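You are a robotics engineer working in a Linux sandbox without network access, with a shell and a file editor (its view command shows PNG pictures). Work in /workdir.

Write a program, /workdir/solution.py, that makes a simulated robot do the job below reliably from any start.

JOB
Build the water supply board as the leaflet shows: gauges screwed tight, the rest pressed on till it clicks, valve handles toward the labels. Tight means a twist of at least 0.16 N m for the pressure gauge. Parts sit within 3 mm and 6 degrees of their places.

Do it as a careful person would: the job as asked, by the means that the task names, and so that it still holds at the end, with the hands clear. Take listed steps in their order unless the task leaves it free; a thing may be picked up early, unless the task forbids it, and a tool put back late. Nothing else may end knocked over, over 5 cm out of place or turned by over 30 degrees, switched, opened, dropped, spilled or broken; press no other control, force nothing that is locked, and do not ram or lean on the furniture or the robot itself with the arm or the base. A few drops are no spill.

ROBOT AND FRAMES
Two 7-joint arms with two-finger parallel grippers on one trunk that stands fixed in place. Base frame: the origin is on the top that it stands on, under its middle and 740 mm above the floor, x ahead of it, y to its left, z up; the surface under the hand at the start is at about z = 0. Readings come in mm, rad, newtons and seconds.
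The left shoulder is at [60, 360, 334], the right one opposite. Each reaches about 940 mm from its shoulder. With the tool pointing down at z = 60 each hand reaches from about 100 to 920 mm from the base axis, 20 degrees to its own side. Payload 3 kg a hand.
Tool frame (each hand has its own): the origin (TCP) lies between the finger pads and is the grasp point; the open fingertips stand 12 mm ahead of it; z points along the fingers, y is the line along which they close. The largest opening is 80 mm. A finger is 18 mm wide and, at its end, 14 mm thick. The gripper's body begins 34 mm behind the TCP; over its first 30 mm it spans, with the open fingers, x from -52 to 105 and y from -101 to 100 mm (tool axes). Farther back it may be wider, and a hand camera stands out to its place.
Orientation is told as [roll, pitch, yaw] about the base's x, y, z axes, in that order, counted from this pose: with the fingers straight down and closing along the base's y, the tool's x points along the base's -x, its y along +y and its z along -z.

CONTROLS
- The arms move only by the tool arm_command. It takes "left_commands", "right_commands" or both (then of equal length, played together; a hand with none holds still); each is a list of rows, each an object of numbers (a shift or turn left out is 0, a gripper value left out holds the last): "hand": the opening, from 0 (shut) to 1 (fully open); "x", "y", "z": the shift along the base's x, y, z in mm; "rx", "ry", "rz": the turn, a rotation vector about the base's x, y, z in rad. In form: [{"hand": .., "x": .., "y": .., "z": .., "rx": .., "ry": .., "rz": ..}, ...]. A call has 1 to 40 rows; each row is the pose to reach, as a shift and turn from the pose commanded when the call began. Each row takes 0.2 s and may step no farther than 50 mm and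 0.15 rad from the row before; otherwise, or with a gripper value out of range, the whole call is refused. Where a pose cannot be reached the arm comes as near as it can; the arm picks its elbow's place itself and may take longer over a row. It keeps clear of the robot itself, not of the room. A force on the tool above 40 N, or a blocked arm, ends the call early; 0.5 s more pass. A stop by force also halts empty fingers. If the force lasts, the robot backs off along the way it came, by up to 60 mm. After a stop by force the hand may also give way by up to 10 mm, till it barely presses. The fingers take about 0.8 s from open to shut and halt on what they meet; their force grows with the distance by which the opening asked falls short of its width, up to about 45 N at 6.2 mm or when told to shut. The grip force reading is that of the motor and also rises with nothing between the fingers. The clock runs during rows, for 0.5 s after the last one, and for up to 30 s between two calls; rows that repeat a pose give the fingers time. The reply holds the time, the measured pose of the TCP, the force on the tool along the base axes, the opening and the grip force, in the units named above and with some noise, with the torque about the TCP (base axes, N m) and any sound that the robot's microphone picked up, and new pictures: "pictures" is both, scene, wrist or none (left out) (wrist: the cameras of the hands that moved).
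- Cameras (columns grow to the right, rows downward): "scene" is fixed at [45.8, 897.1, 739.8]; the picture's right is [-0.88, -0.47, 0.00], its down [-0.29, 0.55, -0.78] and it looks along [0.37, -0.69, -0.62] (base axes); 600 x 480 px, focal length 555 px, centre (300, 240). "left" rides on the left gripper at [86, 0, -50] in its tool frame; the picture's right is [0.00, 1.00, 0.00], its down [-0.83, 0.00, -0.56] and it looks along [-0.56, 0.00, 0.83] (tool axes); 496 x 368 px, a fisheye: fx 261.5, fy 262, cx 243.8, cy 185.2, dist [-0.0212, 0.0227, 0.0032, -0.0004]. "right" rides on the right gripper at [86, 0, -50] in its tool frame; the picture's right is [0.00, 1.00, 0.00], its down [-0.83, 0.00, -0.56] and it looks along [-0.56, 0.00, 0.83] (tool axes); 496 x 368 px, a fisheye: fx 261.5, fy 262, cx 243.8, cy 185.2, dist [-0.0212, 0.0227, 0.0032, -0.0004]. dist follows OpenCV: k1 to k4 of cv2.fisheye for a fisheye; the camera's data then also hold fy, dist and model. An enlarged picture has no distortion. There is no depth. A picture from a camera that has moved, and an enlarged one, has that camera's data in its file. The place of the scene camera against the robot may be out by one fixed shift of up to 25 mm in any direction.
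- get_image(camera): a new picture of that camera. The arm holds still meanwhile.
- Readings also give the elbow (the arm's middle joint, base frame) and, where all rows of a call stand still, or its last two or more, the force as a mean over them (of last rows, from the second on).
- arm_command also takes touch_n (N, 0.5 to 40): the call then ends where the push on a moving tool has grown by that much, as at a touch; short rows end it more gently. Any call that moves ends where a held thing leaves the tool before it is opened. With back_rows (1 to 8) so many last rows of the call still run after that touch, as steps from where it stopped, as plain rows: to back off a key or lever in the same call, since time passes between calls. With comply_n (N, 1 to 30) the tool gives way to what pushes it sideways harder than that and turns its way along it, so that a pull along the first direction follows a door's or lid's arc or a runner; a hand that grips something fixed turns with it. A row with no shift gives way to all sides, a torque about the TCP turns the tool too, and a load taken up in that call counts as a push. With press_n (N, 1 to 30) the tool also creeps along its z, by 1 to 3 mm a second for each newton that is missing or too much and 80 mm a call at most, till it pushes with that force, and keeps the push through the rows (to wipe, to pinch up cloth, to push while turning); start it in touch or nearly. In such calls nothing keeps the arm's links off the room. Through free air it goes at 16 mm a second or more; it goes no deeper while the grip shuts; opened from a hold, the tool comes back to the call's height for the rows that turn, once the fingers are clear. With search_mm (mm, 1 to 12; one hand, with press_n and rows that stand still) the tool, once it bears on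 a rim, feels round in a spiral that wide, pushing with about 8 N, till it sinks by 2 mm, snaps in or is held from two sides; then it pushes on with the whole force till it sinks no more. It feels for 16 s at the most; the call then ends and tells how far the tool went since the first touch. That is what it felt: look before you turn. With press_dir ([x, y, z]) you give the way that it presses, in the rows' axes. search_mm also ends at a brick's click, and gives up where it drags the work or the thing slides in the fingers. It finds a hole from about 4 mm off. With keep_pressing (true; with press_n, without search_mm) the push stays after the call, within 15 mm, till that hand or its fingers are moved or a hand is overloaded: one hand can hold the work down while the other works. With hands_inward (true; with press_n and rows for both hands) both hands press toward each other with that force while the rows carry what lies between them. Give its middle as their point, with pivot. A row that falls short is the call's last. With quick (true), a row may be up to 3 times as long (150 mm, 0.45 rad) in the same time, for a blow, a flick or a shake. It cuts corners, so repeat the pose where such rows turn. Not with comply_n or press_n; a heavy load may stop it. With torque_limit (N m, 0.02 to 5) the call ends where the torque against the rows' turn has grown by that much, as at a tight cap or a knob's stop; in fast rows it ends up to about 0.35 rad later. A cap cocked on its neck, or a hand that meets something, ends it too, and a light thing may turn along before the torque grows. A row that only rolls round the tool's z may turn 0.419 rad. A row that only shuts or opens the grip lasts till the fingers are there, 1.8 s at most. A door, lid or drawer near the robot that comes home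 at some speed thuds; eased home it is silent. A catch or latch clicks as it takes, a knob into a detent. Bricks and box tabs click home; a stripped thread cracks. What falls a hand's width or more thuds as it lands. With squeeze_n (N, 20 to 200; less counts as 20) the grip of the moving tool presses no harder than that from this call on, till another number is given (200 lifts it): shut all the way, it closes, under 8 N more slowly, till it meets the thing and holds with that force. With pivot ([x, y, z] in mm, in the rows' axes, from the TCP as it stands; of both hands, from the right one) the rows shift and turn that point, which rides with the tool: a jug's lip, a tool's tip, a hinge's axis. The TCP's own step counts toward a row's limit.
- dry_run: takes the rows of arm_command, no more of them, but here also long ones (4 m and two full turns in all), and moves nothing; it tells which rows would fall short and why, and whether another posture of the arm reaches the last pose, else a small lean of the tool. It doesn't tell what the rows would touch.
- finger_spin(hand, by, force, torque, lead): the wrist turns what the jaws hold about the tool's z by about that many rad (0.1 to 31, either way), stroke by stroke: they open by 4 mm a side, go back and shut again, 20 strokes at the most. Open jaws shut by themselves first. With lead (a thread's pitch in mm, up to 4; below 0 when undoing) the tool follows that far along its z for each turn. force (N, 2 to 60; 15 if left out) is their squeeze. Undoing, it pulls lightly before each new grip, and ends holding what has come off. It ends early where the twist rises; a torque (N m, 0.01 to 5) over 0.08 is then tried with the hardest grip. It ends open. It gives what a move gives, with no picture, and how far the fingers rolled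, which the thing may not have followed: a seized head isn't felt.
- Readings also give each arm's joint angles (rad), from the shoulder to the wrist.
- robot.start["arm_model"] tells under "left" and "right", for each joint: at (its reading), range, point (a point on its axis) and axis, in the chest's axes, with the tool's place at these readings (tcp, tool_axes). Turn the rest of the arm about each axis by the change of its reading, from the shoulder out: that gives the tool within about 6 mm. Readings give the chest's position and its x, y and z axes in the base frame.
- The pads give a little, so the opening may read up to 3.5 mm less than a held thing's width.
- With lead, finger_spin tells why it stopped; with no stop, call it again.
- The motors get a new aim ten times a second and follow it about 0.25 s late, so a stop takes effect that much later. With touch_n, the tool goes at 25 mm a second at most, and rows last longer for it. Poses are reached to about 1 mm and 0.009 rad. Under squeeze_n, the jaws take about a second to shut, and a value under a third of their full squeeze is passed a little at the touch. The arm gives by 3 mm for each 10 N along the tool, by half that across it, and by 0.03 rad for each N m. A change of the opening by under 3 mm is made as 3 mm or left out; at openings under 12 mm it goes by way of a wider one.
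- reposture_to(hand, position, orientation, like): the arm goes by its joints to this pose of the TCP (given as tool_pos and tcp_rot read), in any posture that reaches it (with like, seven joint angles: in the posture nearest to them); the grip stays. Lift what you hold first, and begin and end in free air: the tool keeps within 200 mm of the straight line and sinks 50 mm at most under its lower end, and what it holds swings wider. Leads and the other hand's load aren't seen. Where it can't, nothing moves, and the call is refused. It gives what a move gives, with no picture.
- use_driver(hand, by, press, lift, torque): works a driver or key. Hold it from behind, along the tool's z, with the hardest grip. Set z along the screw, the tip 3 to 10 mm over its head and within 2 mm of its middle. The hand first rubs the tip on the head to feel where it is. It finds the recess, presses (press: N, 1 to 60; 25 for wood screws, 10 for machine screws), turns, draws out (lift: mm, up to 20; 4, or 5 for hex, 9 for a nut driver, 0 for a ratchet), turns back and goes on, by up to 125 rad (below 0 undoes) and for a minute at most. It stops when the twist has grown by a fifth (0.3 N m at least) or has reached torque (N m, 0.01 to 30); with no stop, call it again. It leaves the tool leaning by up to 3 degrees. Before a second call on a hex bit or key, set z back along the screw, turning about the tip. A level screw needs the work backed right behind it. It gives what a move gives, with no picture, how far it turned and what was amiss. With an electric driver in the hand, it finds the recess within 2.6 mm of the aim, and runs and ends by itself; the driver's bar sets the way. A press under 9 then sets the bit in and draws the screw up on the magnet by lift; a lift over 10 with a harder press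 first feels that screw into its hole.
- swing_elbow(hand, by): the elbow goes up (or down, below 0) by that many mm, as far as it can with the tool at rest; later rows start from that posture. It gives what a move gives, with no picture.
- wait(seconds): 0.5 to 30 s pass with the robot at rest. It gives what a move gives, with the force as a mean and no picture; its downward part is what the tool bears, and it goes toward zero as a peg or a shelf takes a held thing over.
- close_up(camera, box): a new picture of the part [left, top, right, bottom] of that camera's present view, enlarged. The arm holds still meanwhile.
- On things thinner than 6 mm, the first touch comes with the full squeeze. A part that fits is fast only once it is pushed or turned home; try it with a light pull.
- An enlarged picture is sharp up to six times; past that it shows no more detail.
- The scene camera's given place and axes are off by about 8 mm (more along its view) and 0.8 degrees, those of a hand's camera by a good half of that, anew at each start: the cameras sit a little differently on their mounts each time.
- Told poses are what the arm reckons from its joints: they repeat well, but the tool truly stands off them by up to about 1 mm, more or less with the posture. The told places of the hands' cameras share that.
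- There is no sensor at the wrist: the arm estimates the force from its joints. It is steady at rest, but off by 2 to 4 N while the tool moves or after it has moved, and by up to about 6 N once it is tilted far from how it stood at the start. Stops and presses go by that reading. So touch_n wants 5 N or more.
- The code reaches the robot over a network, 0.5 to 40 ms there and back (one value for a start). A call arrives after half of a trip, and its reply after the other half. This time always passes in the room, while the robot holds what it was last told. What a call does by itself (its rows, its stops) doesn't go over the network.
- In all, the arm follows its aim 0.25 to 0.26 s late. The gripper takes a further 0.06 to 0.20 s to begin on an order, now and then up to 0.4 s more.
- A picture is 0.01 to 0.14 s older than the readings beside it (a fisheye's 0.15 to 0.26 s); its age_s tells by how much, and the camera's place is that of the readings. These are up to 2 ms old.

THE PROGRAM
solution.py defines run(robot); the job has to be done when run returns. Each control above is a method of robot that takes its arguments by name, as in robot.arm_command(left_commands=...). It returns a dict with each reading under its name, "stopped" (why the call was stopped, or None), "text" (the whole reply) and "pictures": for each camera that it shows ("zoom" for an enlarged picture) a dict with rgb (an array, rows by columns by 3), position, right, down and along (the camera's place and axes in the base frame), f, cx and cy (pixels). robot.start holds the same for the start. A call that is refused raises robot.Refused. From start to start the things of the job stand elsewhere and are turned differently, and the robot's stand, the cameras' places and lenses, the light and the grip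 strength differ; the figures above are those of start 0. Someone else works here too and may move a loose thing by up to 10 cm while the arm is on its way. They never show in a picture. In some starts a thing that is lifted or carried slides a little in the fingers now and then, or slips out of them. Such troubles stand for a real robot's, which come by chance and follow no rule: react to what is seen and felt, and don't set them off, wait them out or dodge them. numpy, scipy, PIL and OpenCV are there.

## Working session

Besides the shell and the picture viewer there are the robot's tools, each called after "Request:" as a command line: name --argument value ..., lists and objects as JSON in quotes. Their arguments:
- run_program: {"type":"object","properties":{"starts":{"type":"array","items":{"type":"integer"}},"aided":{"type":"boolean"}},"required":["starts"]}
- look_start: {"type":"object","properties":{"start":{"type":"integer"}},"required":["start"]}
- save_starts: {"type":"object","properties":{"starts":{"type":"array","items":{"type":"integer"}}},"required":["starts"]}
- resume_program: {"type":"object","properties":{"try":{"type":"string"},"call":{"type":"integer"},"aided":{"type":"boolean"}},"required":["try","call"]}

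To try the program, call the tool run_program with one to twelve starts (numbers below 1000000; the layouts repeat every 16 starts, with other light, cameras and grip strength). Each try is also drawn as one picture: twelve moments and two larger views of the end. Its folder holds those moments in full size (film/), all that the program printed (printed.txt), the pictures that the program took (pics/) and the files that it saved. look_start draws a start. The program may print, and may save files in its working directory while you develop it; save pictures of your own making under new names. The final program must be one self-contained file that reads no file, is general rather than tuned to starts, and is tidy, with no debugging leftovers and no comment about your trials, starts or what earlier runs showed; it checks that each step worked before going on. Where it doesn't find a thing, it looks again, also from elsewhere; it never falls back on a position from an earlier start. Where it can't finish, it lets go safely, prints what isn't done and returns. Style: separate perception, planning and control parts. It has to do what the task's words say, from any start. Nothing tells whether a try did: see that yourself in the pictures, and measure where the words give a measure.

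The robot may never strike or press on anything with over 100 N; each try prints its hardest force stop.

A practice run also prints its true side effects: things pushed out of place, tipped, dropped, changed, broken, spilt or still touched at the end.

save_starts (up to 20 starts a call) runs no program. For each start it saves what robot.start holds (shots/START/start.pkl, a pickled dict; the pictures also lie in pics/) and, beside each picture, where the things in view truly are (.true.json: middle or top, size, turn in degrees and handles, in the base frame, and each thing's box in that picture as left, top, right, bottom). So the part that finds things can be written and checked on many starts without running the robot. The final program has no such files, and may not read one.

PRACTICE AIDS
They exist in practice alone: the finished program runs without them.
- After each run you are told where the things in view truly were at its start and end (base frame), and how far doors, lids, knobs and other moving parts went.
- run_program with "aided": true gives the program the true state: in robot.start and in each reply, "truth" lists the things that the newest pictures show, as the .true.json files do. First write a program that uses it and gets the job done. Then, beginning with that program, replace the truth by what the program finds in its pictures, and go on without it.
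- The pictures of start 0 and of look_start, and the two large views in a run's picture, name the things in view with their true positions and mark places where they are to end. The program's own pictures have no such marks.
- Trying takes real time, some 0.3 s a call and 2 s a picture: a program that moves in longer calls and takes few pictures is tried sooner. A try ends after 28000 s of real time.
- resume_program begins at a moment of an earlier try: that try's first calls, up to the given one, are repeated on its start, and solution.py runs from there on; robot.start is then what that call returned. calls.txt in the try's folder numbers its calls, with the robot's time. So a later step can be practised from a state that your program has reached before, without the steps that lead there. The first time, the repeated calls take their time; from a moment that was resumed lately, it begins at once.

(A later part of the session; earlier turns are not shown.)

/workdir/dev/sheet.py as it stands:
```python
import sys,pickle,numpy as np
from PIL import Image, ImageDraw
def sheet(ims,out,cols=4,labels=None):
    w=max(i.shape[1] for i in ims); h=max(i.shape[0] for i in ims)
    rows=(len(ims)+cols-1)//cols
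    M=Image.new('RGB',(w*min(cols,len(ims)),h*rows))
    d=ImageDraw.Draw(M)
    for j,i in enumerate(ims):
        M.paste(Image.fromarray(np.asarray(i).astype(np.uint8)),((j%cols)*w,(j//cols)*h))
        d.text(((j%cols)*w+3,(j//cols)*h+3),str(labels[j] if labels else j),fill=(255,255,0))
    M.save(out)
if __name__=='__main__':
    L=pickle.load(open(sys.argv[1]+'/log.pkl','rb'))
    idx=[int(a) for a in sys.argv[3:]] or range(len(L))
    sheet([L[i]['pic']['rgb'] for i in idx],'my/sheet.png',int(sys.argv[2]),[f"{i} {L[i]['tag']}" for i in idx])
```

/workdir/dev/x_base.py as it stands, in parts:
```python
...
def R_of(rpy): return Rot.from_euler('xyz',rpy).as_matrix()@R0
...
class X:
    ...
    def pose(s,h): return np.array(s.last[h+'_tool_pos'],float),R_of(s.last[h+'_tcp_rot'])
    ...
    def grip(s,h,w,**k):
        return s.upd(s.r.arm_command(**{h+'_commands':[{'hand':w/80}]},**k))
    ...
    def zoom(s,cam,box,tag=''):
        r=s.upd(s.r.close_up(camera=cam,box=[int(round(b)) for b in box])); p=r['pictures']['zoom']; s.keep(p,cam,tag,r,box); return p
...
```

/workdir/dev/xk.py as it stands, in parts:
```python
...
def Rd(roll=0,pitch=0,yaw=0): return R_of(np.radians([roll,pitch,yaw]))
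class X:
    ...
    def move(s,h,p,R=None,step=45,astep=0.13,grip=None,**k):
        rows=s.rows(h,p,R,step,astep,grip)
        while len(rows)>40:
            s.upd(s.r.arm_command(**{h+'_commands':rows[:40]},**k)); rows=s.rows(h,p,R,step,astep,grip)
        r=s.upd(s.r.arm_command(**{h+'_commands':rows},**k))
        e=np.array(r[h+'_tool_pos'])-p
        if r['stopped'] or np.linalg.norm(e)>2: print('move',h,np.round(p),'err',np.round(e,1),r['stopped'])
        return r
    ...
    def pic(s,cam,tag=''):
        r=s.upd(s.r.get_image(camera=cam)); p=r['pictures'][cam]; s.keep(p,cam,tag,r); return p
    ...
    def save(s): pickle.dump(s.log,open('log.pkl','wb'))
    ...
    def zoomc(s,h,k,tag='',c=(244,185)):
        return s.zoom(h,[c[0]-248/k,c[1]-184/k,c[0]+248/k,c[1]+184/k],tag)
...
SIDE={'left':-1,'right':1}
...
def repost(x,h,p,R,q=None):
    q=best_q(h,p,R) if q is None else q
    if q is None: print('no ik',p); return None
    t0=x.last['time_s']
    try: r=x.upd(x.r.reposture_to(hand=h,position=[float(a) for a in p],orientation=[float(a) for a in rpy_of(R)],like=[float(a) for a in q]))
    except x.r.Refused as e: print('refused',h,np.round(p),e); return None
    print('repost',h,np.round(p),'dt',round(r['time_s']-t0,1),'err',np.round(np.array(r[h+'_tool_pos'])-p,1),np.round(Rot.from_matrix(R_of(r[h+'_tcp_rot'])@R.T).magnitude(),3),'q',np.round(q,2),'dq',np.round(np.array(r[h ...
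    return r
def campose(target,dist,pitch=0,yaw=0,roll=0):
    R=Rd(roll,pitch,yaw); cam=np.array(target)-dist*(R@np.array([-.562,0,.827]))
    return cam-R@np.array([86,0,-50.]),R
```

```bash
cd /workdir; cat > dev/x2.py <<'E'
def run(robot):
    x=X(robot); t0=time.time()
    L,R='left','right'
    repost(x,R,[450,-450,330],Rd())
    for h,o,park in((L,R,[450,400,330]),(R,L,[450,-450,330])):
        for (pitch,yaw,roll,d,tg) in ((30,0,0,330,[350,0,15]),(0,0,0,260,[340,0,15]),(20,80,0,300,[350,0,15]),(20,-80,0,300,[350,0,15]),(25,0,20,250,[350,-60,15]),(25,0,-20,250,[350,60,15]),(15,170*SIDE[h],0,400,[330,0,15])):
            p,Rm=campose(tg,d,pitch,yaw,roll)
            if repost(x,h,p,Rm): x.pic(h,'cal'); x.zoomc(h,1.8,'cal')
        # post
        p,Rm=campose([30,0,60],380,-10,170*SIDE[h]); 
        if repost(x,h,p,Rm): x.pic(h,'post'); x.zoomc(h,2,'post')
        p,Rm=campose([560,-200*SIDE[h],80],380,-10,50*SIDE[h]); 
        if repost(x,h,p,Rm): x.pic(h,'leaf'); x.zoomc(h,1.5,'leaf')
        repost(x,h,park,Rd())
    x.pic('scene','s')
    # look at the right hand with the left camera
    repost(x,R,[400,-130,300],Rd())
    p,Rm=campose([400,-130,360],330,-45,-90)
    repost(x,L,p,Rm); x.pic(L,'hand'); x.zoomc(L,1.6,'hand')
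    x.move(R,[400,-130,300],Rd(0,0,90)); x.pic(L,'hand'); x.zoomc(L,1.6,'hand')
    x.move(R,[400,-130,300],Rd(0,0,-90)); x.pic(L,'hand'); x.zoomc(L,1.6,'hand')
    x.pic('scene','s')
    repost(x,R,[450,-450,330],Rd())
    repost(x,L,[450,400,330],Rd())
    for p,yaw in (([146,242,200],-35),([208,370,200],0),([132,461,200],-35),([83,508,200],-10)):
        r=repost(x,L,p,Rd(0,0,yaw))
        if r:
            print(r['text']); x.pic('scene','flip'); x.pic(L,'flip')
            print(robot.dry_run(left_commands=[{'z':-185}])['text'])
    x.pic('scene')
    print(time.time()-t0)
    x.save()
E
cat dev/xk.py dev/x2.py > solution.py
```

```text
(no output)
```

Request:
run_program --starts '[7]' --aided true

```text
start 7: the program ran to its end; ended at 70 s after 72 calls; force stops 0; side effects: none; picture: runs/005_start7/film.png
truly, at the start (base frame, mm): cold water header middle [318.0, -410.0, 32.0], turned 10.0 degrees; hot water header middle [454.0, -276.0, 32.0], turned 176.0 degrees; pressure gauge middle [396.0, 520.0, 22.0], turned -10.0 degrees; pressure gauge middle [374.0, 306.0, 31.0], turned -8.0 degrees; cold ball valve middle [402.0, 368.0, 25.0], turned 0.0 degrees; cold ball valve middle [467.0, 121.0, 19.0], turned -8.0 degrees; cold ball valve middle [387.0, 229.0, 23.0], turned 130.0 degrees; hot ball valve middle [146.0, 242.0, 15.0], turned 145.0 degrees; hot ball valve middle [558.0, 251.0, 15.0], turned 107.0 degrees; brass end stop middle [466.0, 188.0, 12.0], turned -46.0 degrees; brass end stop middle [289.0, 525.0, 12.0], turned -78.0 degrees; brass end stop middle [104.0, 202.0, 12.0], turned -112.0 degrees; leaflet middle [639.0, -5.0, 193.0], turned -90.0 degrees; fitting pegboard middle [365.0, 340.0, 10.0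], turned -90.0 degrees; leaflet middle [991.0, -225.0, 233.0], turned 90.0 degrees
truly, at the end (base frame, mm): cold water header middle [318.0, -410.0, 32.0], turned 10.0 degrees; hot water header middle [454.0, -276.0, 32.0], turned 176.0 degrees; pressure gauge middle [396.0, 520.0, 22.0], turned -10.0 degrees; pressure gauge middle [374.0, 306.0, 31.0], turned -8.0 degrees; cold ball valve middle [402.0, 368.0, 25.0], turned 0.0 degrees; cold ball valve middle [467.0, 121.0, 19.0], turned -8.0 degrees; cold ball valve middle [387.0, 229.0, 23.0], turned 130.0 degrees; hot ball valve middle [146.0, 242.0, 15.0], turned 145.0 degrees; hot ball valve middle [558.0, 251.0, 15.0], turned 107.0 degrees; brass end stop middle [466.0, 188.0, 12.0], turned -46.0 degrees; brass end stop middle [289.0, 525.0, 12.0], turned -78.0 degrees; brass end stop middle [104.0, 202.0, 12.0], turned -112.0 degrees; fitting pegboard middle [365.0, 340.0, 10.0], turned -90.0 degrees
one
repost left [450 400 330] dt 1.8 err [ 0.  -0.2 -0.3] 0.001 q [-0.14 -0.48  0.04  2.56  0.02  1.06 -0.12] dq [-0.  0.  0.  0.  0. -0. -0.] None
repost right [375.   0. 258.] dt 2.0 err [-0.2  0.3 -0.1] 0.002 q [0.53 0.11 0.19 2.11 0.33 1.34 0.59] dq [-0.09  0.    0.09 -0.   -0.01 -0.    0.01] None
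repost right [280.   0. 180.] dt 1.7 err [-0.3  0.3  0.3] 0.003 q [ 0.72 -0.11  0.31  2.65  0.06  0.6   0.98] dq [ 0.    0.   -0.   -0.   -0.01  0.    0.  ] None
repost right [348. -10. 229.] dt 2.6 err [ 0.5 -0.5 -0.7] 0.006 q [ 0.47  0.04  0.47  2.27 -0.18  1.16 -0.35] dq [ 0.22 -0.   -0.22  0.    0.01 -0.01 -0.01] None
repost right [348.  10. 229.] dt 3.5 err [ 0.4 -0.1 -0.1] 0.002 q [ 0.52 -0.16  0.36  2.59  0.63  0.56  1.76] dq [-0.01  0.    0.   -0.    0.   -0.   -0.  ] None
repost right [ 363. -114.  172.] dt 3.0 err [ 0.2 -0.4  0.2] 0.002 q [ 1.08 -0.07 -0.58  2.61  0.62  0.9   0.12] dq [-0.15  0.01  0.15  0.    0.01  0.01 -0.01] None
repost right [363. 114. 172.] dt 2.3 err [ 0.1 -0.2 -0.1] 0.003 q [ 0.98  0.55 -0.02  1.67  0.14  1.46  0.82] dq [-0.02  0.    0.02 -0.   -0.01  0.    0.  ] None
repost right [390. -11. 322.] dt 4.4 err [-0.4  0.5  0.3] 0.004 q [ 0.82 -0.25  0.05  2.41 -0.28  0.87 -1.92] dq [-0.01 -0.    0.01  0.    0.01 -0.   -0.  ] None
repost right [199. -30. 298.] dt 1.4 err [ 0.1 -0.4 -0.2] 0.003 q [ 1.03 -0.52  0.07  2.67  0.23  1.06 -2.  ] dq [ 0.02 -0.   -0.01  0.   -0.01 -0.    0.01] None
repost right [ 450. -331.  318.] dt 2.3 err [-0.2 -0.8 -0.5] 0.001 q [ 0.1  -0.53 -0.07  2.67  0.12  0.89 -0.9 ] dq [ 0.03 -0.   -0.03  0.   -0.02 -0.    0.01] None
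repost right [ 450 -450  330] dt 1.7 err [ 0.1 -0.7  0.4] 0.004 q [-0.15 -0.45 -0.07  2.53 -0.04  1.06 -0.2 ] dq [ 0.  0. -0. -0.  0.  0. -0.] None
repost right [ 400 -130  300] dt 1.8 err [-0.7  0.4 -0.1] 0.003 q [ 0.57 -0.38  0.02  2.56  0.01  0.97  0.59] dq [-0.02 -0.    0.02  0.    0.01 -0.   -0.  ] None
repost left [400.  98. 447.] dt 2.6 err [-0.3 -0.2  0.1] 0.004 q [ 0.41 -0.61  0.01  2.52  0.85  1.05 -1.53] dq [ 0.02  0.   -0.01  0.   -0.01 -0.    0.  ] None
repost right [ 450 -450  330] dt 5.4 err [ 0.1 -0.1  0.2] 0.004 q [-0.15 -0.45 -0.07  2.53 -0.04  1.06 -0.2 ] dq [ 0.01 -0.   -0.01  0.   -0.   -0.    0.  ] None
repost left [450 400 330] dt 2.6 err [ 0.1  0.3 -0.2] 0.005 q [-0.14 -0.48  0.04  2.56  0.02  1.06 -0.12] dq [-0.02  0.    0.02 -0.    0.01 -0.   -0.01] None
no ik [146, 242, 200]
no ik [208, 370, 200]
no ik [132, 461, 200]
no ik [83, 508, 200]
60.0355920791626
```

```bash
cd /workdir; head -12 runs/005_start7/printed.txt | cut -c1-250; python3 - <<'E'
import pickle
L=pickle.load(open('runs/005_start7/log.pkl','rb'))
print([(i,e['tag']) for i,e in enumerate(L) if e['tag']!='cal'])
E
python3 dev/sheet.py runs/005_start7 4 14 15 16 17 32 33 34 35 38 40 42 43
```

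```text
repost right [ 450 -450  330] dt 2.0 err [-0.3  0.1  0.1] 0.004 q [-0.15 -0.45 -0.07  2.53 -0.04  1.06 -0.2 ] dq [ 0.02  0.   -0.02  0.   -0.01  0.    0.01] None
repost left [375.   0. 258.] dt 1.6 err [-0.5 -0.6  0.1] 0.003 q [0.53 0.11 0.19 2.11 0.33 1.34 0.59] dq [ 0. -0. -0.  0.  0. -0. -0.] None
repost left [280.   0. 180.] dt 1.8 err [0.  0.  0.1] 0.005 q [ 0.72 -0.11  0.31  2.65  0.06  0.6   0.98] dq [-0.04  0.    0.04 -0.   -0.    0.    0.  ] None
repost left [348. -10. 229.] dt 1.8 err [ 0.8 -0.3  0.7] 0.004 q [ 0.52 -0.16  0.36  2.59  0.63  0.56  1.76] dq [ 0.07  0.   -0.07 -0.   -0.02 -0.    0.01] None
repost left [348.  10. 229.] dt 3.5 err [-0.1  0.1 -0.2] 0.006 q [ 0.47  0.04  0.47  2.27 -0.18  1.16 -0.35] dq [ 0.09 -0.   -0.09  0.   -0.   -0.   -0.  ] None
repost left [ 363. -114.  172.] dt 2.4 err [-0.4 -0.1 -0.2] 0.003 q [ 0.98  0.55 -0.02  1.67  0.14  1.46  0.82] dq [-0.02 -0.    0.02  0.   -0.01 -0.    0.01] None
repost left [363. 114. 172.] dt 2.2 err [-0.3  0.6  0.3] 0.003 q [ 1.08 -0.07 -0.58  2.61  0.62  0.9   0.12] dq [-0.14  0.01  0.14 -0.    0.01  0.01 -0.01] None
repost left [390.  11. 322.] dt 3.5 err [-0.1  0.   0.3] 0.0 q [ 0.82 -0.25  0.05  2.41 -0.28  0.87 -1.92] dq [ 0.01  0.   -0.01 -0.   -0.    0.    0.  ] None
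repost left [199.  30. 298.] dt 1.4 err [-0.1  0.1 -0.2] 0.004 q [ 1.03 -0.52  0.07  2.67  0.23  1.06 -2.  ] dq [ 0.   -0.   -0.    0.    0.   -0.01  0.  ] None
repost left [450. 331. 318.] dt 2.3 err [-0.2  0.7 -0.6] 0.005 q [ 0.1  -0.53 -0.07  2.67  0.12  0.89 -0.9 ] dq [ 0.01  0.   -0.01  0.   -0.01  0.    0.01] None
repost left [450 400 330] dt 1.8 err [ 0.  -0.2 -0.3] 0.001 q [-0.14 -0.48  0.04  2.56  0.02  1.06 -0.12] dq [-0.  0.  0.  0.  0. -0. -0.] None
repost right [375.   0. 258.] dt 2.0 err [-0.2  0.3 -0.1] 0.002 q [0.53 0.11 0.19 2.11 0.33 1.34 0.59] dq [-0.09  0.    0.09 -0.   -0.01 -0.    0.01] None
[(14, 'post'), (15, 'post'), (16, 'leaf'), (17, 'leaf'), (32, 'post'), (33, 'post'), (34, 'leaf'), (35, 'leaf'), (36, 's'), (37, 'hand'), (38, 'hand'), (39, 'hand'), (40, 'hand'), (41, 'hand'), (42, 'hand'), (43, 's'), (44, '')]
```

View /workdir/my/sheet.png

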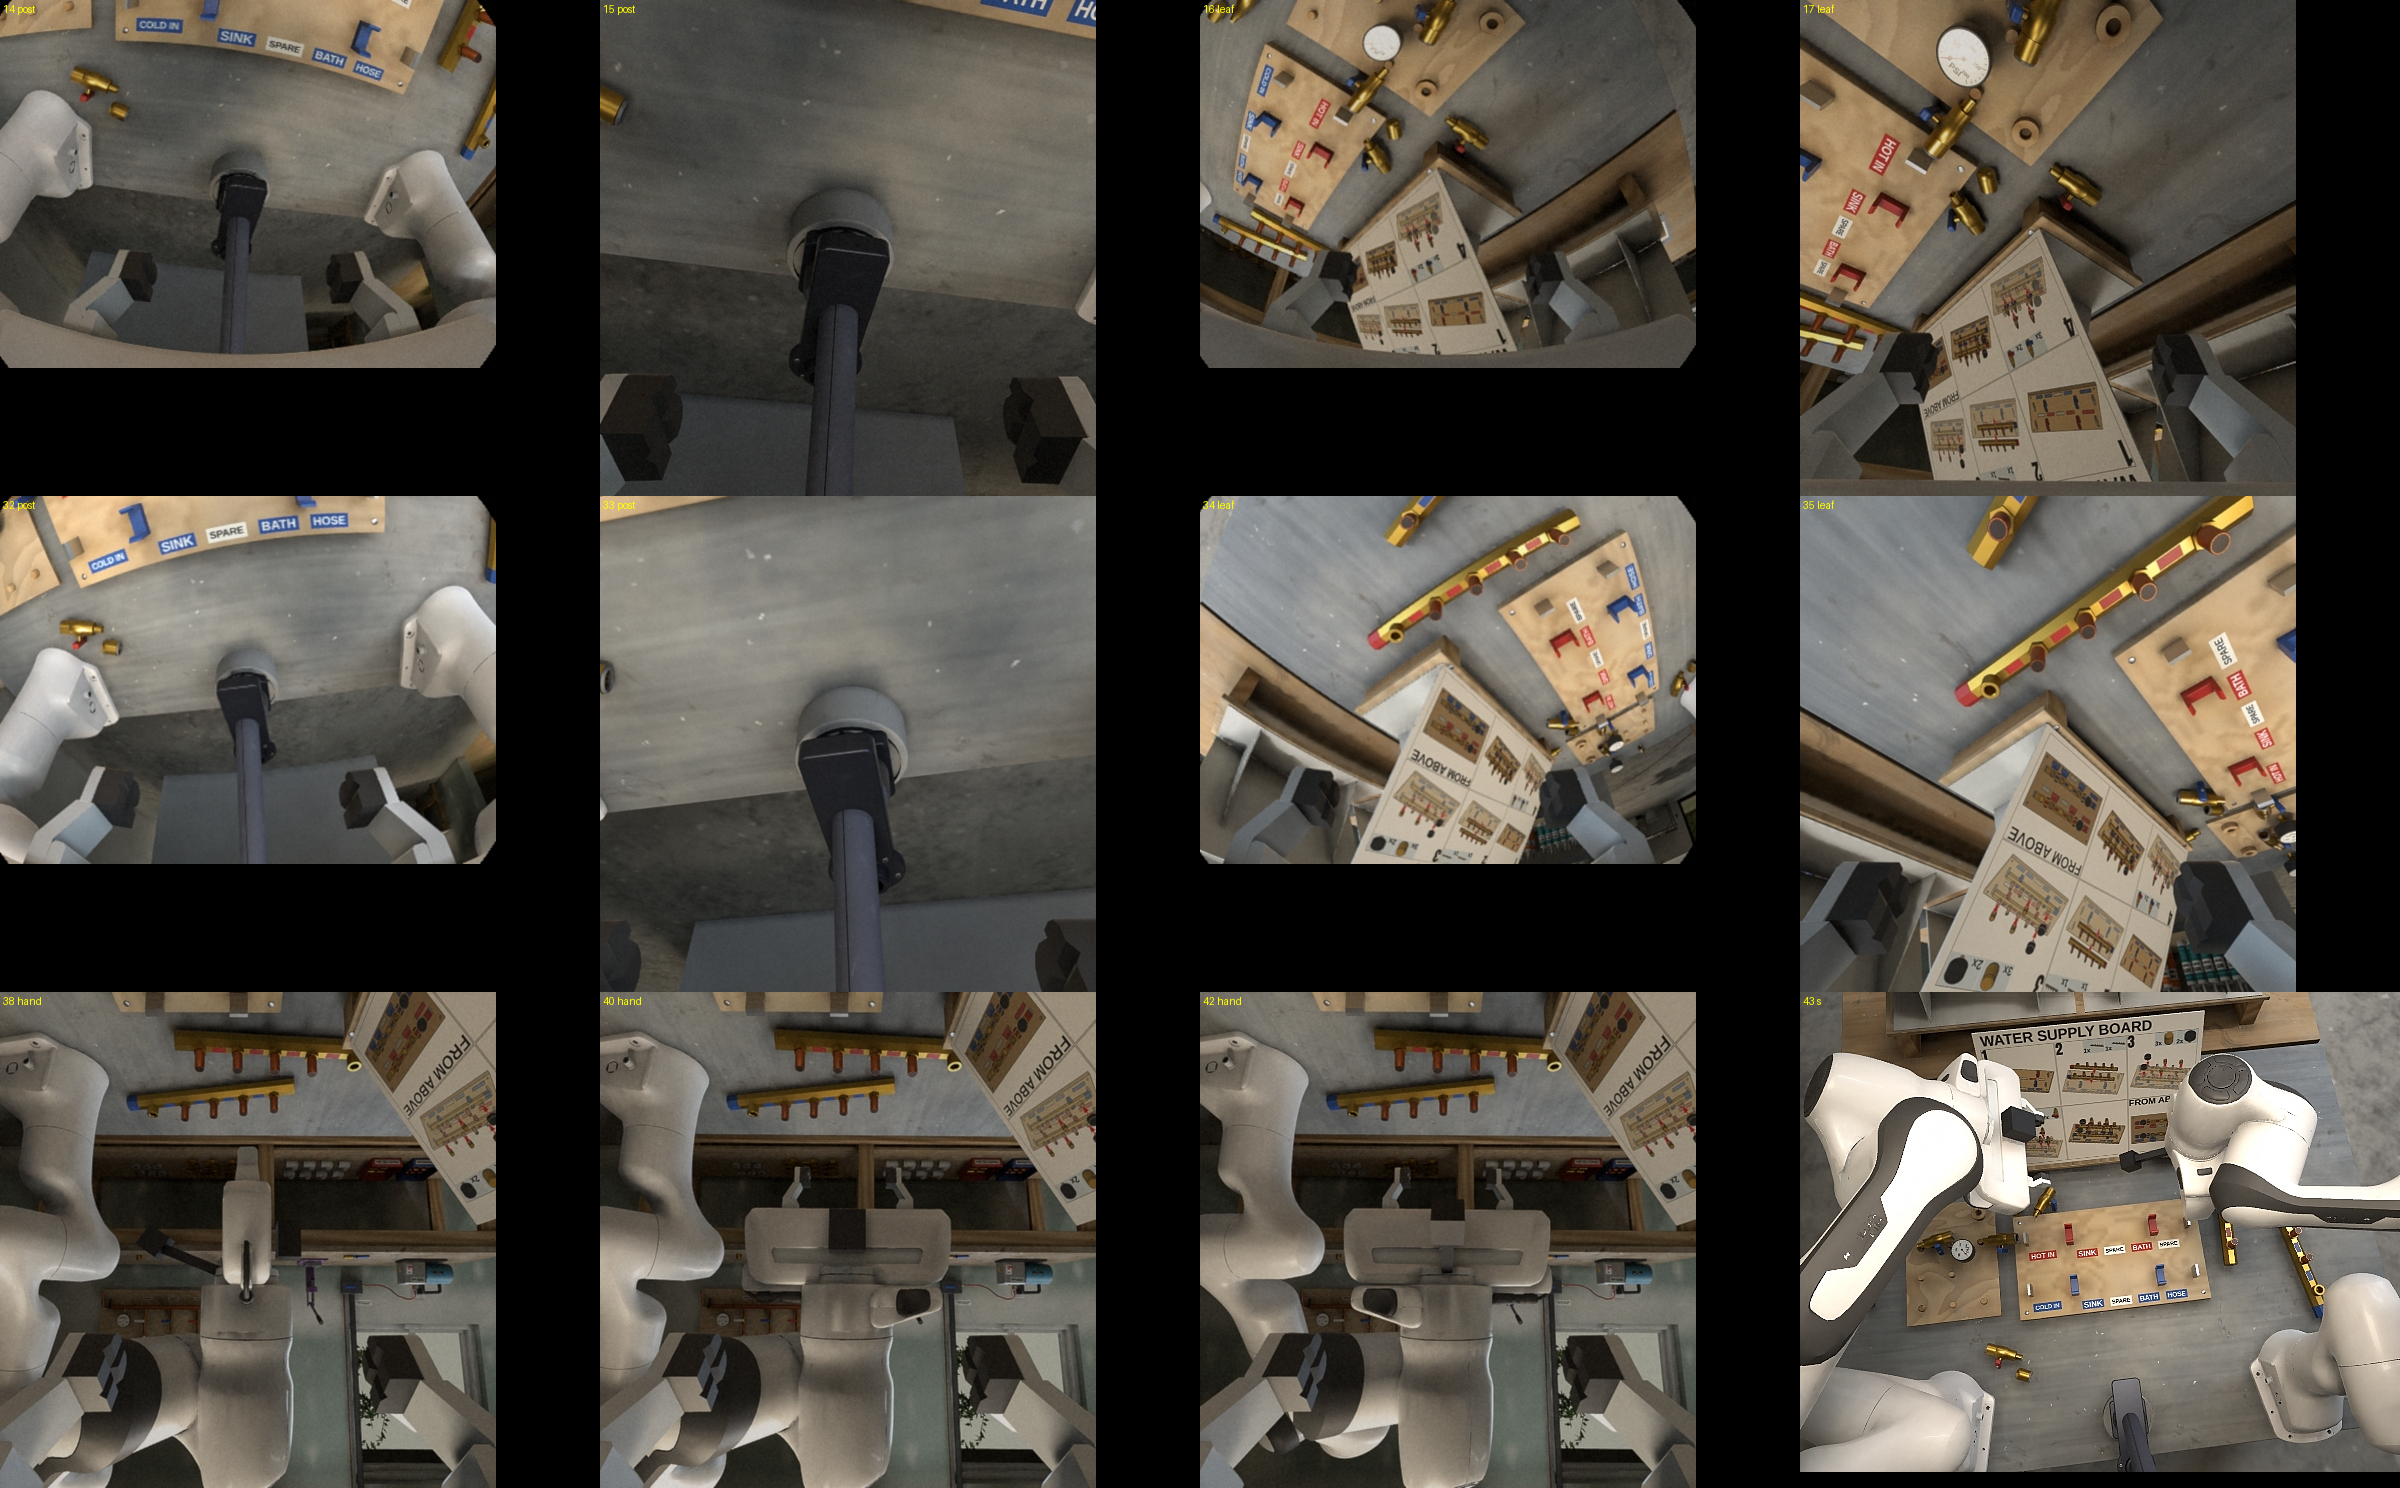

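```bash
cd /workdir; cat > dev/x_view.py <<'E'
import cv2
class View:
    def __init__(s,p,corr=None):
        s.p=p; s.rgb=p['rgb']; s.R0=np.array([p['right'],p['down'],p['along']],float); s.C0=np.array(p['position'],float)
        u,_,vt=np.linalg.svd(s.R0); s.R0=u@vt
        s.f=np.array([p['f'],p.get('fy',p['f'])]); s.c=np.array([p['cx'],p['cy']])-0.5; s.k=p.get('dist') if p.get('model')=='fisheye' else None
        s.set(np.zeros(6) if corr is None else corr)
    def set(s,c):
        s.R=Rot.from_rotvec(c[3:6]).as_matrix()@s.R0; s.C=s.C0+c[:3]@s.R0; return s
    def proj(s,P):
        q=(np.asarray(P,float)-s.C)@s.R.T
        if s.k is None: return q[...,:2]/q[...,2:]*s.f+s.c
        r=np.linalg.norm(q[...,:2],axis=-1)+1e-9; t=np.arctan2(r,q[...,2]); k=s.k
        td=t*(1+k[0]*t**2+k[1]*t**4+k[2]*t**6+k[3]*t**8)
        return q[...,:2]*(td/r)[...,None]*s.f+s.c
    def ray(s,uv):
        m=(np.asarray(uv,float)-s.c)/s.f
        if s.k is None: d=np.concatenate([m,np.ones(m.shape[:-1]+(1,))],-1)
        else:
            td=np.linalg.norm(m,axis=-1)+1e-9; t=td.copy(); k=s.k
            for _ in range(8): t=td/(1+k[0]*t**2+k[1]*t**4+k[2]*t**6+k[3]*t**8)
            d=np.concatenate([m*(np.sin(t)/td)[...,None],np.cos(t)[...,None]],-1)
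        d=d@s.R; return d/np.linalg.norm(d,axis=-1,keepdims=True)
    def at_z(s,uv,z):
        d=s.ray(uv); return s.C+d*((z-s.C[2])/d[...,2])[...,None]
    def plane(s,o,ex,ey,nx,ny):
        g=np.stack(np.meshgrid(np.arange(nx),np.arange(ny)),-1)
        P=np.asarray(o)+g[...,:1]*np.asarray(ex)+g[...,1:]*np.asarray(ey); uv=s.proj(P).astype(np.float32)
        return cv2.remap(s.rgb,uv[...,0],uv[...,1],cv2.INTER_LINEAR)
def tri(vs,uvs):
    A=np.zeros((3,3));b=np.zeros(3)
    for v,uv in zip(vs,uvs):
        d=v.ray(np.array(uv,float)); M=np.eye(3)-np.outer(d,d); A+=M; b+=M@v.C
    return np.linalg.solve(A,b)
E
cat dev/x_base.py dev/x_kin.py dev/x_view.py > dev/xk.py
cat > dev/cal_off.py <<'E'
import sys; sys.path.insert(0,'dev')
from xk import *
from scipy.optimize import least_squares
np.set_printoptions(precision=3,suppress=True,linewidth=150)
def calib(run,ZB=14,verbose=True,zoom=True):
    L=pickle.load(open(run+'/log.pkl','rb'))
    E=[e for e in L if e['tag']=='cal' and (e['box'] is not None)==zoom]
    V=[View(e['pic']) for e in E]; H=[0 if e['cam']=='left' else 1 for e in E]
    S=2.0
    O=[cv2.cvtColor(v.plane([470,300,ZB],[0,-1/S,0],[-1/S,0,0],int(600*S),int(260*S)),cv2.COLOR_RGB2GRAY) for v in V]
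    ref=O[0]; pts=cv2.goodFeaturesToTrack(ref,150,0.1,14,blockSize=9)[:,0]
    obs=[]
    for j,(u,w) in enumerate(pts.astype(int)):
        if min(u,w)<50 or u>ref.shape[1]-50 or w>ref.shape[0]-50: continue
        t=ref[w-16:w+17,u-16:u+17]
        if t.min()==0: continue
        for i,o in enumerate(O):
            r=cv2.matchTemplate(o[w-50:w+51,u-50:u+51],t,cv2.TM_CCOEFF_NORMED); _,m,_,(a,b)=cv2.minMaxLoc(r)
            if m<0.9 or min(a,b)<1 or max(a,b)>r.shape[0]-2: continue
            da=(r[b,a-1]-r[b,a+1])/(2*(r[b,a-1]+r[b,a+1]-2*m)); db=(r[b-1,a]-r[b+1,a])/(2*(r[b-1,a]+r[b+1,a]-2*m))
            P=[470-(w+b+db-34)/S,300-(u+a+da-34)/S,ZB]; obs.append((j,i,*V[i].proj(P)))
    obs=np.array(obs); J=obs[:,0].astype(int); I=obs[:,1].astype(int)
    def solve(c):
        for v,h in zip(V,H): v.set(c[h*6:h*6+6]*[1,1,1,.01,.01,.01])
        P=np.zeros((len(obs),3))
        for i,v in enumerate(V): P[I==i]=v.at_z(obs[I==i,2:],c[12])
        return P
    keep=np.ones(len(obs),bool)
    def res(c):
        P=solve(c); M=np.zeros((J.max()+1,3)); np.add.at(M,J[keep],P[keep]); M/=np.maximum(np.bincount(J[keep],minlength=len(M)),1)[:,None]
        return (P-M[J])[:,:2]
    c=np.r_[np.zeros(12),ZB]
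    for th in (5,2,1.5,1.5):
        c=least_squares(lambda c:res(c)[keep].ravel(),c,loss='soft_l1',f_scale=0.5).x
        keep=np.linalg.norm(res(c),axis=1)<th
    r=res(c)
    if verbose:
        print(c,keep.mean(),r[keep].std())
        for i in range(len(V)): print(i,H[i],(keep&(I==i)).sum(),r[keep&(I==i)].mean(0),r[keep&(I==i)].std(0))
    return {'left':c[:6]*[1,1,1,.01,.01,.01],'right':c[6:12]*[1,1,1,.01,.01,.01],'scene':np.zeros(6),'z':c[12]}
if __name__=='__main__':
    c=calib(sys.argv[1],zoom=False); c=calib(sys.argv[1]); pickle.dump(c,open(sys.argv[1]+'/cal.pkl','wb'))
    L=pickle.load(open(sys.argv[1]+'/log.pkl','rb'))
    for e in L[:30:3]:
        st=e['state'];h=e['cam']
        p=np.array(st[h+'_tool_pos']); R=R_of(st[h+'_tcp_rot']); P=e['pic']
        print(h,np.round(R.T@(P['position']-p),1),np.round(R.T@P['along'],4),np.round(R.T@P['right'],4))
E
python3 dev/cal_off.py runs/005_start7
```

```text
[ -0.33    2.515 -13.562   0.023  -0.326   1.12    2.425  -1.753   8.797  -0.201  -0.037   0.326  18.146] 0.9136069114470843 0.4609741569315165
0 0 89 [-0.286 -0.069] [0.297 0.327]
1 0 62 [-0.084  0.379] [0.219 0.187]
2 0 62 [0.209 0.139] [0.182 0.203]
3 0 70 [-0.715 -0.068] [0.264 0.408]
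4 0 63 [0.011 0.16 ] [0.127 0.146]
5 0 70 [-0.037  0.501] [0.395 0.299]
6 0 50 [-0.621  0.012] [0.317 0.311]
7 1 67 [0.747 0.42 ] [0.182 0.326]
8 1 46 [ 0.264 -0.205] [0.17  0.221]
9 1 61 [ 0.262 -0.973] [0.164 0.372]
10 1 56 [ 0.547 -0.265] [0.292 0.259]
11 1 54 [-0.225  0.001] [0.202 0.291]
12 1 43 [-0.187 -0.206] [0.135 0.139]
13 1 53 [ 0.23  -0.051] [0.172 0.255]
[ -0.481   2.206 -13.01    0.005  -0.292   0.854   2.435  -2.047   9.585  -0.217   0.07    0.145  17.995] 0.9950083194675541 0.393652831219572
0 0 63 [-0.301 -0.04 ] [0.214 0.169]
1 0 50 [-0.062  0.246] [0.143 0.136]
2 0 47 [0.15  0.118] [0.154 0.174]
3 0 51 [-0.628  0.076] [0.245 0.281]
4 0 49 [-0.056  0.159] [0.119 0.153]
5 0 52 [0.071 0.261] [0.349 0.25 ]
6 0 55 [-0.458 -0.151] [0.317 0.315]
7 1 53 [0.734 0.237] [0.153 0.217]
8 1 18 [ 0.285 -0.193] [0.188 0.176]
9 1 36 [ 0.445 -0.868] [0.251 0.125]
10 1 31 [ 0.504 -0.181] [0.182 0.264]
11 1 23 [-0.21  -0.026] [0.155 0.194]
12 1 25 [-0.314 -0.082] [0.128 0.104]
13 1 45 [ 0.183 -0.041] [0.152 0.178]
left [ 85.2   0.5 -48. ] [-0.563 -0.     0.826] [0. 1. 0.]
left [ 85.2   0.6 -48.1] [-0.562 -0.001  0.827] [-0.     1.     0.001]
left [ 85.   -0.2 -48.2] [-0.563 -0.     0.826] [0.001 1.    0.001]
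left [ 85.2   0.7 -48.1] [-0.562 -0.001  0.827] [-0.001  1.     0.   ]
left [ 84.6  -0.6 -48.3] [-0.562  0.001  0.827] [ 0.001  1.    -0.   ]
left [ 84.3  -0.2 -48. ] [-0.563  0.     0.826] [0.001 1.    0.001]
right [ 85.5   0.  -50.5] [-0.562 -0.001  0.827] [-0.     1.     0.001]
right [ 85.6   0.2 -50.1] [-0.562 -0.001  0.827] [-0.001  1.     0.001]
right [ 86.1   0.6 -50.3] [-0.562  0.001  0.827] [-0.001  1.    -0.001]
right [ 85.6  -0.2 -50.7] [-0.562 -0.001  0.827] [0.    1.    0.002]
```

```bash
cd /workdir; sed -e 's/for v,h in zip(V,H): v.set(c\[h\*6:h\*6+6\]\*\[1,1,1,.01,.01,.01\])/for v,h in zip(V,H): v.set(c[h*6:h*6+6]*[1,1,1,.01,.01,.01]); v.f=np.array([v.p["f"],v.p.get("fy",v.p["f"])])*(1+c[13+h]*.01)/' -e 's/c=np.r_\[np.zeros(12),ZB\]/c=np.r_[np.zeros(12),ZB,0,0]/' -e "s/; pickle.dump.*//" dev/cal_off.py > my/cal2.py; python3 my/cal2.py runs/005_start7 | head -30 | grep -A3 '^\['; python3 - <<'E'
import pickle
L=pickle.load(open('runs/005_start7/log.pkl','rb'))
for e in L[:6]: print(e['state']['time_s'],e['state']['left_tool_pos'],e['pic']['position'])
E
cat > my/t.py <<'E'
import sys; sys.path.insert(0,'dev')
from xk import *
from PIL import Image
c=pickle.load(open('runs/005_start7/cal.pkl','rb')); L=pickle.load(open('runs/005_start7/log.pkl','rb'))
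v=View(L[1]['pic'],c['left']); v2=View(L[0]['pic'],c['left'])
S=4
o=v.plane([470,210,c['z']],[0,-1/S,0],[-1/S,0,0],440*S,250*S)
o2=v2.plane([470,210,c['z']],[0,-1/S,0],[-1/S,0,0],440*S,250*S)
o=np.where(o.sum(2,keepdims=True)>0,o,o2)
for y in range(-220,211,20):
    cv2.line(o,((210-y)*S,0),((210-y)*S,12),(255,255,0)); cv2.putText(o,str(y),((210-y)*S,25),0,.45,(255,255,0))
for x in range(220,471,20):
    cv2.line(o,(0,(470-x)*S),(12,(470-x)*S),(255,255,0)); cv2.putText(o,str(x),(14,(470-x)*S),0,.45,(255,255,0))
Image.fromarray(o).save('my/o.png')
E
python3 my/t.py
```

```text
[ -0.263   2.512 -12.501   0.032  -0.308   1.112   2.473  -1.726   9.519  -0.199  -0.024   0.308  18.283  -0.397  -0.311] 0.9103671706263499 0.4541636212313721
0 0 87 [-0.299 -0.077] [0.291 0.244]
1 0 62 [-0.124  0.377] [0.247 0.15 ]
2 0 62 [0.202 0.15 ] [0.18  0.181]
--
[ -0.477   2.434 -11.744  -0.05   -0.291   0.843   2.441  -1.976   8.888  -0.211   0.072   0.133  18.268  -0.679  -0.028] 0.9950083194675541 0.3880080985127253
0 0 63 [-0.333 -0.04 ] [0.22  0.159]
1 0 50 [-0.102  0.238] [0.21  0.123]
2 0 47 [0.129 0.136] [0.153 0.151]
3.6 [374.8, -0.6, 257.9] [3.251e+02 1.000e-01 3.421e+02]
3.6 [374.8, -0.6, 257.9] [3.251e+02 1.000e-01 3.421e+02]
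5.4 [279.9, 0.0, 180.1] [1.946e+02 2.000e-01 2.280e+02]
5.4 [279.9, 0.0, 180.1] [1.946e+02 2.000e-01 2.280e+02]
7.2 [349.1, -10.0, 230.1] [337.8 -71.5 304.5]
7.2 [349.1, -10.0, 230.1] [337.8 -71.5 304.5]
```

View /workdir/my/o.png

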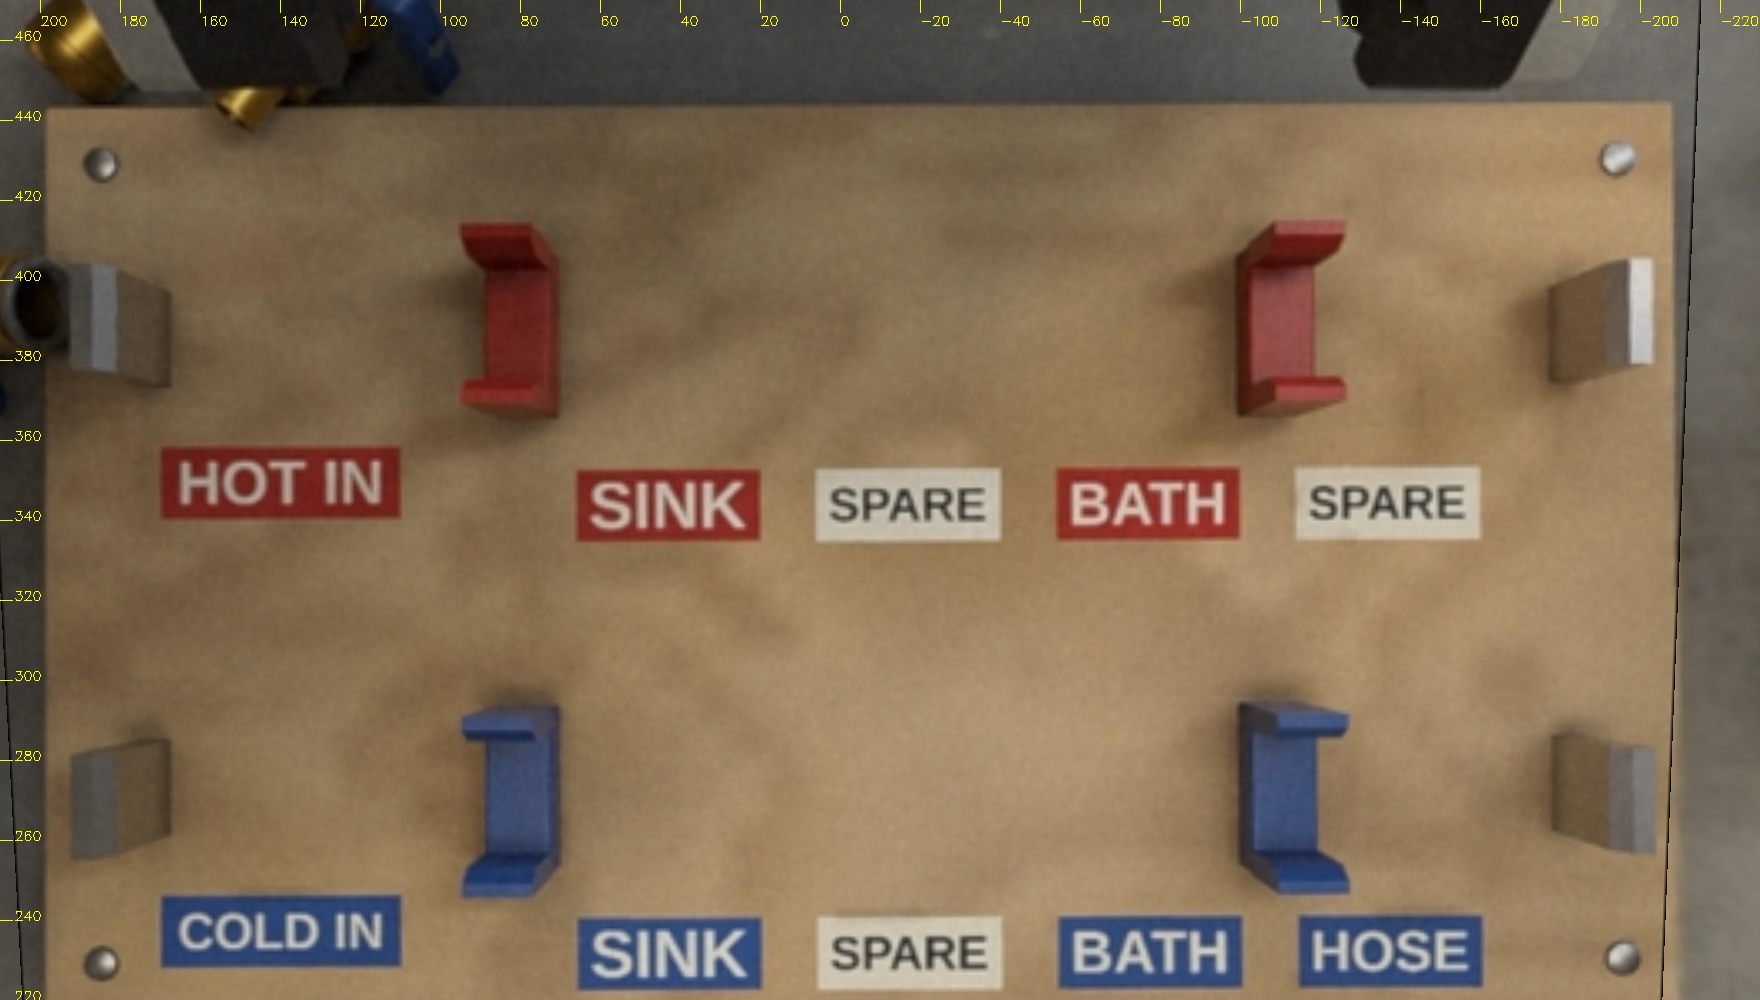

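```bash
cd /workdir; cat >> dev/x_view.py <<'E'
def zoom_at(x,h,P,half,tag='',corr=None):
    p,R=x.pose(h)
    pic=dict(x.r.start['pictures'][h]); p0=np.array(x.r.start[h+'_tool_pos']); Ra=R_of(x.r.start[h+'_tcp_rot']); M=R@Ra.T
    pic['position']=p+M@(pic['position']-p0)
    for k in('right','down','along'): pic[k]=M@pic[k]
    v=View(pic,corr); c=v.proj(np.array(P,float)); r=262*half/np.linalg.norm(np.array(P)-v.C)
    return x.zoom(h,[max(0,c[0]-r),max(0,c[1]-r),min(496,c[0]+r),min(368,c[1]+r)],tag)
E
cat dev/x_base.py dev/x_kin.py dev/x_view.py > dev/xk.py
cat > dev/x3.py <<'E'
def run(robot):
    x=X(robot); t0=time.time()
    L,R='left','right'
    print(robot.get_image(camera='left').keys())
    x.zoom(L,[80,255,170,345],'finger'); x.zoom(L,[330,255,420,345],'finger')
    x.grip(L,20); x.zoom(L,[190,255,300,365],'finger'); x.grip(L,80)
    def views(h,P,half,lst,tag):
        for d,pitch,yaw in lst:
            p,Rm=campose(P,d,pitch,yaw)
            if repost(x,h,p,Rm): zoom_at(x,h,P,half,tag)
    views(L,[396,520,22],40,[(200,-30,90),(170,-35,100)],'gauge')
    views(L,[289,525,12],25,[(170,30,90),(170,0,120),(170,-10,60)],'stop')
    repost(x,L,[450,450,330],Rd())
    repost(x,R,[450,-300,400],Rd())
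    views(R,[146,242,15],55,[(220,34,145),(220,0,145),(220,0,55),(220,10,100)],'valve')
    views(R,[104,202,12],25,[(200,34,145),(200,0,158),(200,0,68)],'stop')
    views(R,[269,-107,35],40,[(170,-10,90)],'clip')
    views(R,[269,-182,35],40,[(170,-10,0)],'plate')
    repost(x,R,[350,-300,300],Rd())
    c,s=np.cos(np.radians(10)),np.sin(np.radians(10))
    for a in(-130,-50,40,130):
        views(R,[318+a*c,-410+a*s,30],60,[(260,0,100),(260,-28,100)],'header')
    views(R,[318-122*c,-410-122*s,30],25,[(230,15,100)],'port')
    repost(x,R,[450,-450,330],Rd())
    repost(x,L,[450,400,330],Rd())
    for p,yaw in (([208,370,110],0),([146,242,110],-35),([132,461,100],35),([83,508,100],80)):
        r=repost(x,L,p,Rd(0,0,yaw))
        if r:
            print(r['text']); x.pic('scene','flip'); x.pic(L,'flip')
            print(robot.dry_run(left_commands=[{'z':15-p[2]}])['text'])
    print(time.time()-t0)
    x.save()
E
cat dev/xk.py dev/x3.py > solution.py
```

```text
(no output)
```

Request:
run_program --starts '[7]'

```text
start 7: the program ran to its end; ended at 56 s after 49 calls; force stops 0; side effects: none; picture: runs/006_start7/film.png
truly, at the start (base frame, mm): cold water header middle [318.0, -410.0, 32.0], turned 10.0 degrees; hot water header middle [454.0, -276.0, 32.0], turned 176.0 degrees; pressure gauge middle [396.0, 520.0, 22.0], turned -10.0 degrees; pressure gauge middle [374.0, 306.0, 31.0], turned -8.0 degrees; cold ball valve middle [402.0, 368.0, 25.0], turned 0.0 degrees; cold ball valve middle [467.0, 121.0, 19.0], turned -8.0 degrees; cold ball valve middle [387.0, 229.0, 23.0], turned 130.0 degrees; hot ball valve middle [146.0, 242.0, 15.0], turned 145.0 degrees; hot ball valve middle [558.0, 251.0, 15.0], turned 107.0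 degrees; brass end stop middle [466.0, 188.0, 12.0], turned -46.0 degrees; brass end stop middle [289.0, 525.0, 12.0], turned -78.0 degrees; brass end stop middle [104.0, 202.0, 12.0], turned -112.0 degrees; leaflet middle [639.0, -5.0, 193.0], turned -90.0 degrees; fitting pegboard middle [365.0, 340.0, 10.0], turned -90.0 degrees; leaflet middle [991.0, -225.0, 233.0], turned 90.0 degrees
truly, at the end (base frame, mm): cold water header middle [318.0, -410.0, 32.0], turned 10.0 degrees; hot water header middle [454.0, -276.0, 32.0], turned 176.0 degrees; pressure gauge middle [348.0, 560.0, 18.0], turned -15.0 degrees; pressure gauge middle [374.0, 306.0, 31.0], turned -8.0 degrees; cold ball valve middle [402.0, 368.0, 25.0], turned 0.0 degrees; cold ball valve middle [467.0, 121.0, 19.0], turned -8.0 degrees; cold ball valve middle [387.0, 229.0, 23.0], turned 130.0 degrees; hot ball valve middle [146.0, 242.0, 15.0], turned 145.0 degrees; hot ball valve middle [558.0, 251.0, 15.0], turned 107.0 degrees; brass end stop middle [466.0, 188.0, 12.0], turned -46.0 degrees; brass end stop middle [289.0, 525.0, 12.0], turned -78.0 degrees; brass end stop middle [104.0, 202.0, 12.0], turned -112.0 degrees; fitting pegboard middle [365.0, 340.0, 10.0], turned -90.0 degrees
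t found no way there; nothing moved
refused right [148. 228. 151.] it found no way there; nothing moved
refused right [ 69. 226. 122.] it found no way there; nothing moved
refused right [128. 192. 127.] it found no way there; nothing moved
refused right [ 94. 178. 127.] it found no way there; nothing moved
repost right [ 269. -132.  123.] dt 3.0 err [ 0.3 -0.4  0. ] 0.004 q [-0.15 -0.5   1.24  2.97  1.29  0.58 -1.69] dq [ 0.04  0.04 -0.05  0.   -0.04 -0.04  0.02] None
repost right [ 244. -182.  123.] dt 5.8 err [ 0.4  0.6 -0.5] 0.002 q [-0.7  -0.35  1.37  2.78 -2.46 -0.37 -3.1 ] dq [-0.01  0.02  0.01 -0.01 -0.03  0.01  0.04] None
repost right [ 350 -300  300] dt 5.1 err [-0.3 -0.2 -0.2] 0.002 q [ 0.19 -0.8   0.01  2.86  0.01  1.09  0.19] dq [-0.01 -0.    0.01  0.    0.01 -0.   -0.01] None
no ik [ 200.41472055 -491.78090521  195.02      ]
repost right [ 213. -561.  147.] dt 4.8 err [-0.3  0.   0.6] 0.004 q [-0.8  -0.27 -0.24  2.87  0.13  0.99 -2.86] dq [ 0.06 -0.   -0.06 -0.   -0.02  0.    0.02] None
refused right [ 279. -478.  195.] it found no way there; nothing moved
repost right [ 291. -547.  147.] dt 1.2 err [ 0.3 -0.1 -0.2] 0.005 q [-0.74 -0.15 -0.08  2.76  0.31  0.97 -2.79] dq [ 0.03  0.   -0.03 -0.   -0.01  0.    0.01] None
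repost right [ 368. -462.  195.] dt 1.9 err [-0.   0.4 -0. ] 0.004 q [-0.08 -0.47 -0.28  2.93 -0.2   0.68 -1.92] dq [ 0.01 -0.   -0.01  0.   -0.01 -0.    0.01] None
repost right [ 380. -532.  147.] dt 2.5 err [ 0.5  0.5 -0.1] 0.005 q [ 0.79 -0.06 -1.42  2.6   0.35  0.94 -2.63] dq [ 0.    0.01 -0.   -0.    0.02  0.   -0.02] None
repost right [ 456. -447.  195.] dt 2.7 err [ 0.2 -0.2 -0.5] 0.002 q [-0.06 -0.19 -0.16  2.69 -0.05  0.64 -1.92] dq [ 0.01  0.   -0.01  0.   -0.01 -0.    0.  ] None
repost right [ 469. -516.  147.] dt 1.8 err [ 0.4 -0.2 -0.2] 0.004 q [-0.64  0.15  0.15  2.38  0.44  0.97 -2.55] dq [ 0.05 -0.   -0.05  0.    0.01 -0.   -0.01] None
refused right [ 199. -437.  177.] it found no way there; nothing moved
repost right [ 450 -450  330] dt 3.9 err [0.1 0.1 0.3] 0.007 q [-0.15 -0.45 -0.07  2.53 -0.04  1.06 -0.2 ] dq [ 0. -0. -0.  0. -0. -0.  0.] None
repost left [450 400 330] dt 0.9 err [0.3 0.4 0. ] 0.002 q [-0.14 -0.48  0.04  2.56  0.02  1.06 -0.12] dq [-0.  0.  0.  0.  0. -0. -0.] None
refused left [208 370 110] it found no way there; nothing moved
refused left [146 242 110] it found no way there; nothing moved
no ik [132, 461, 100]
refused left [ 83 508 100] it found no way there; nothing moved
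38.86043095588684
```

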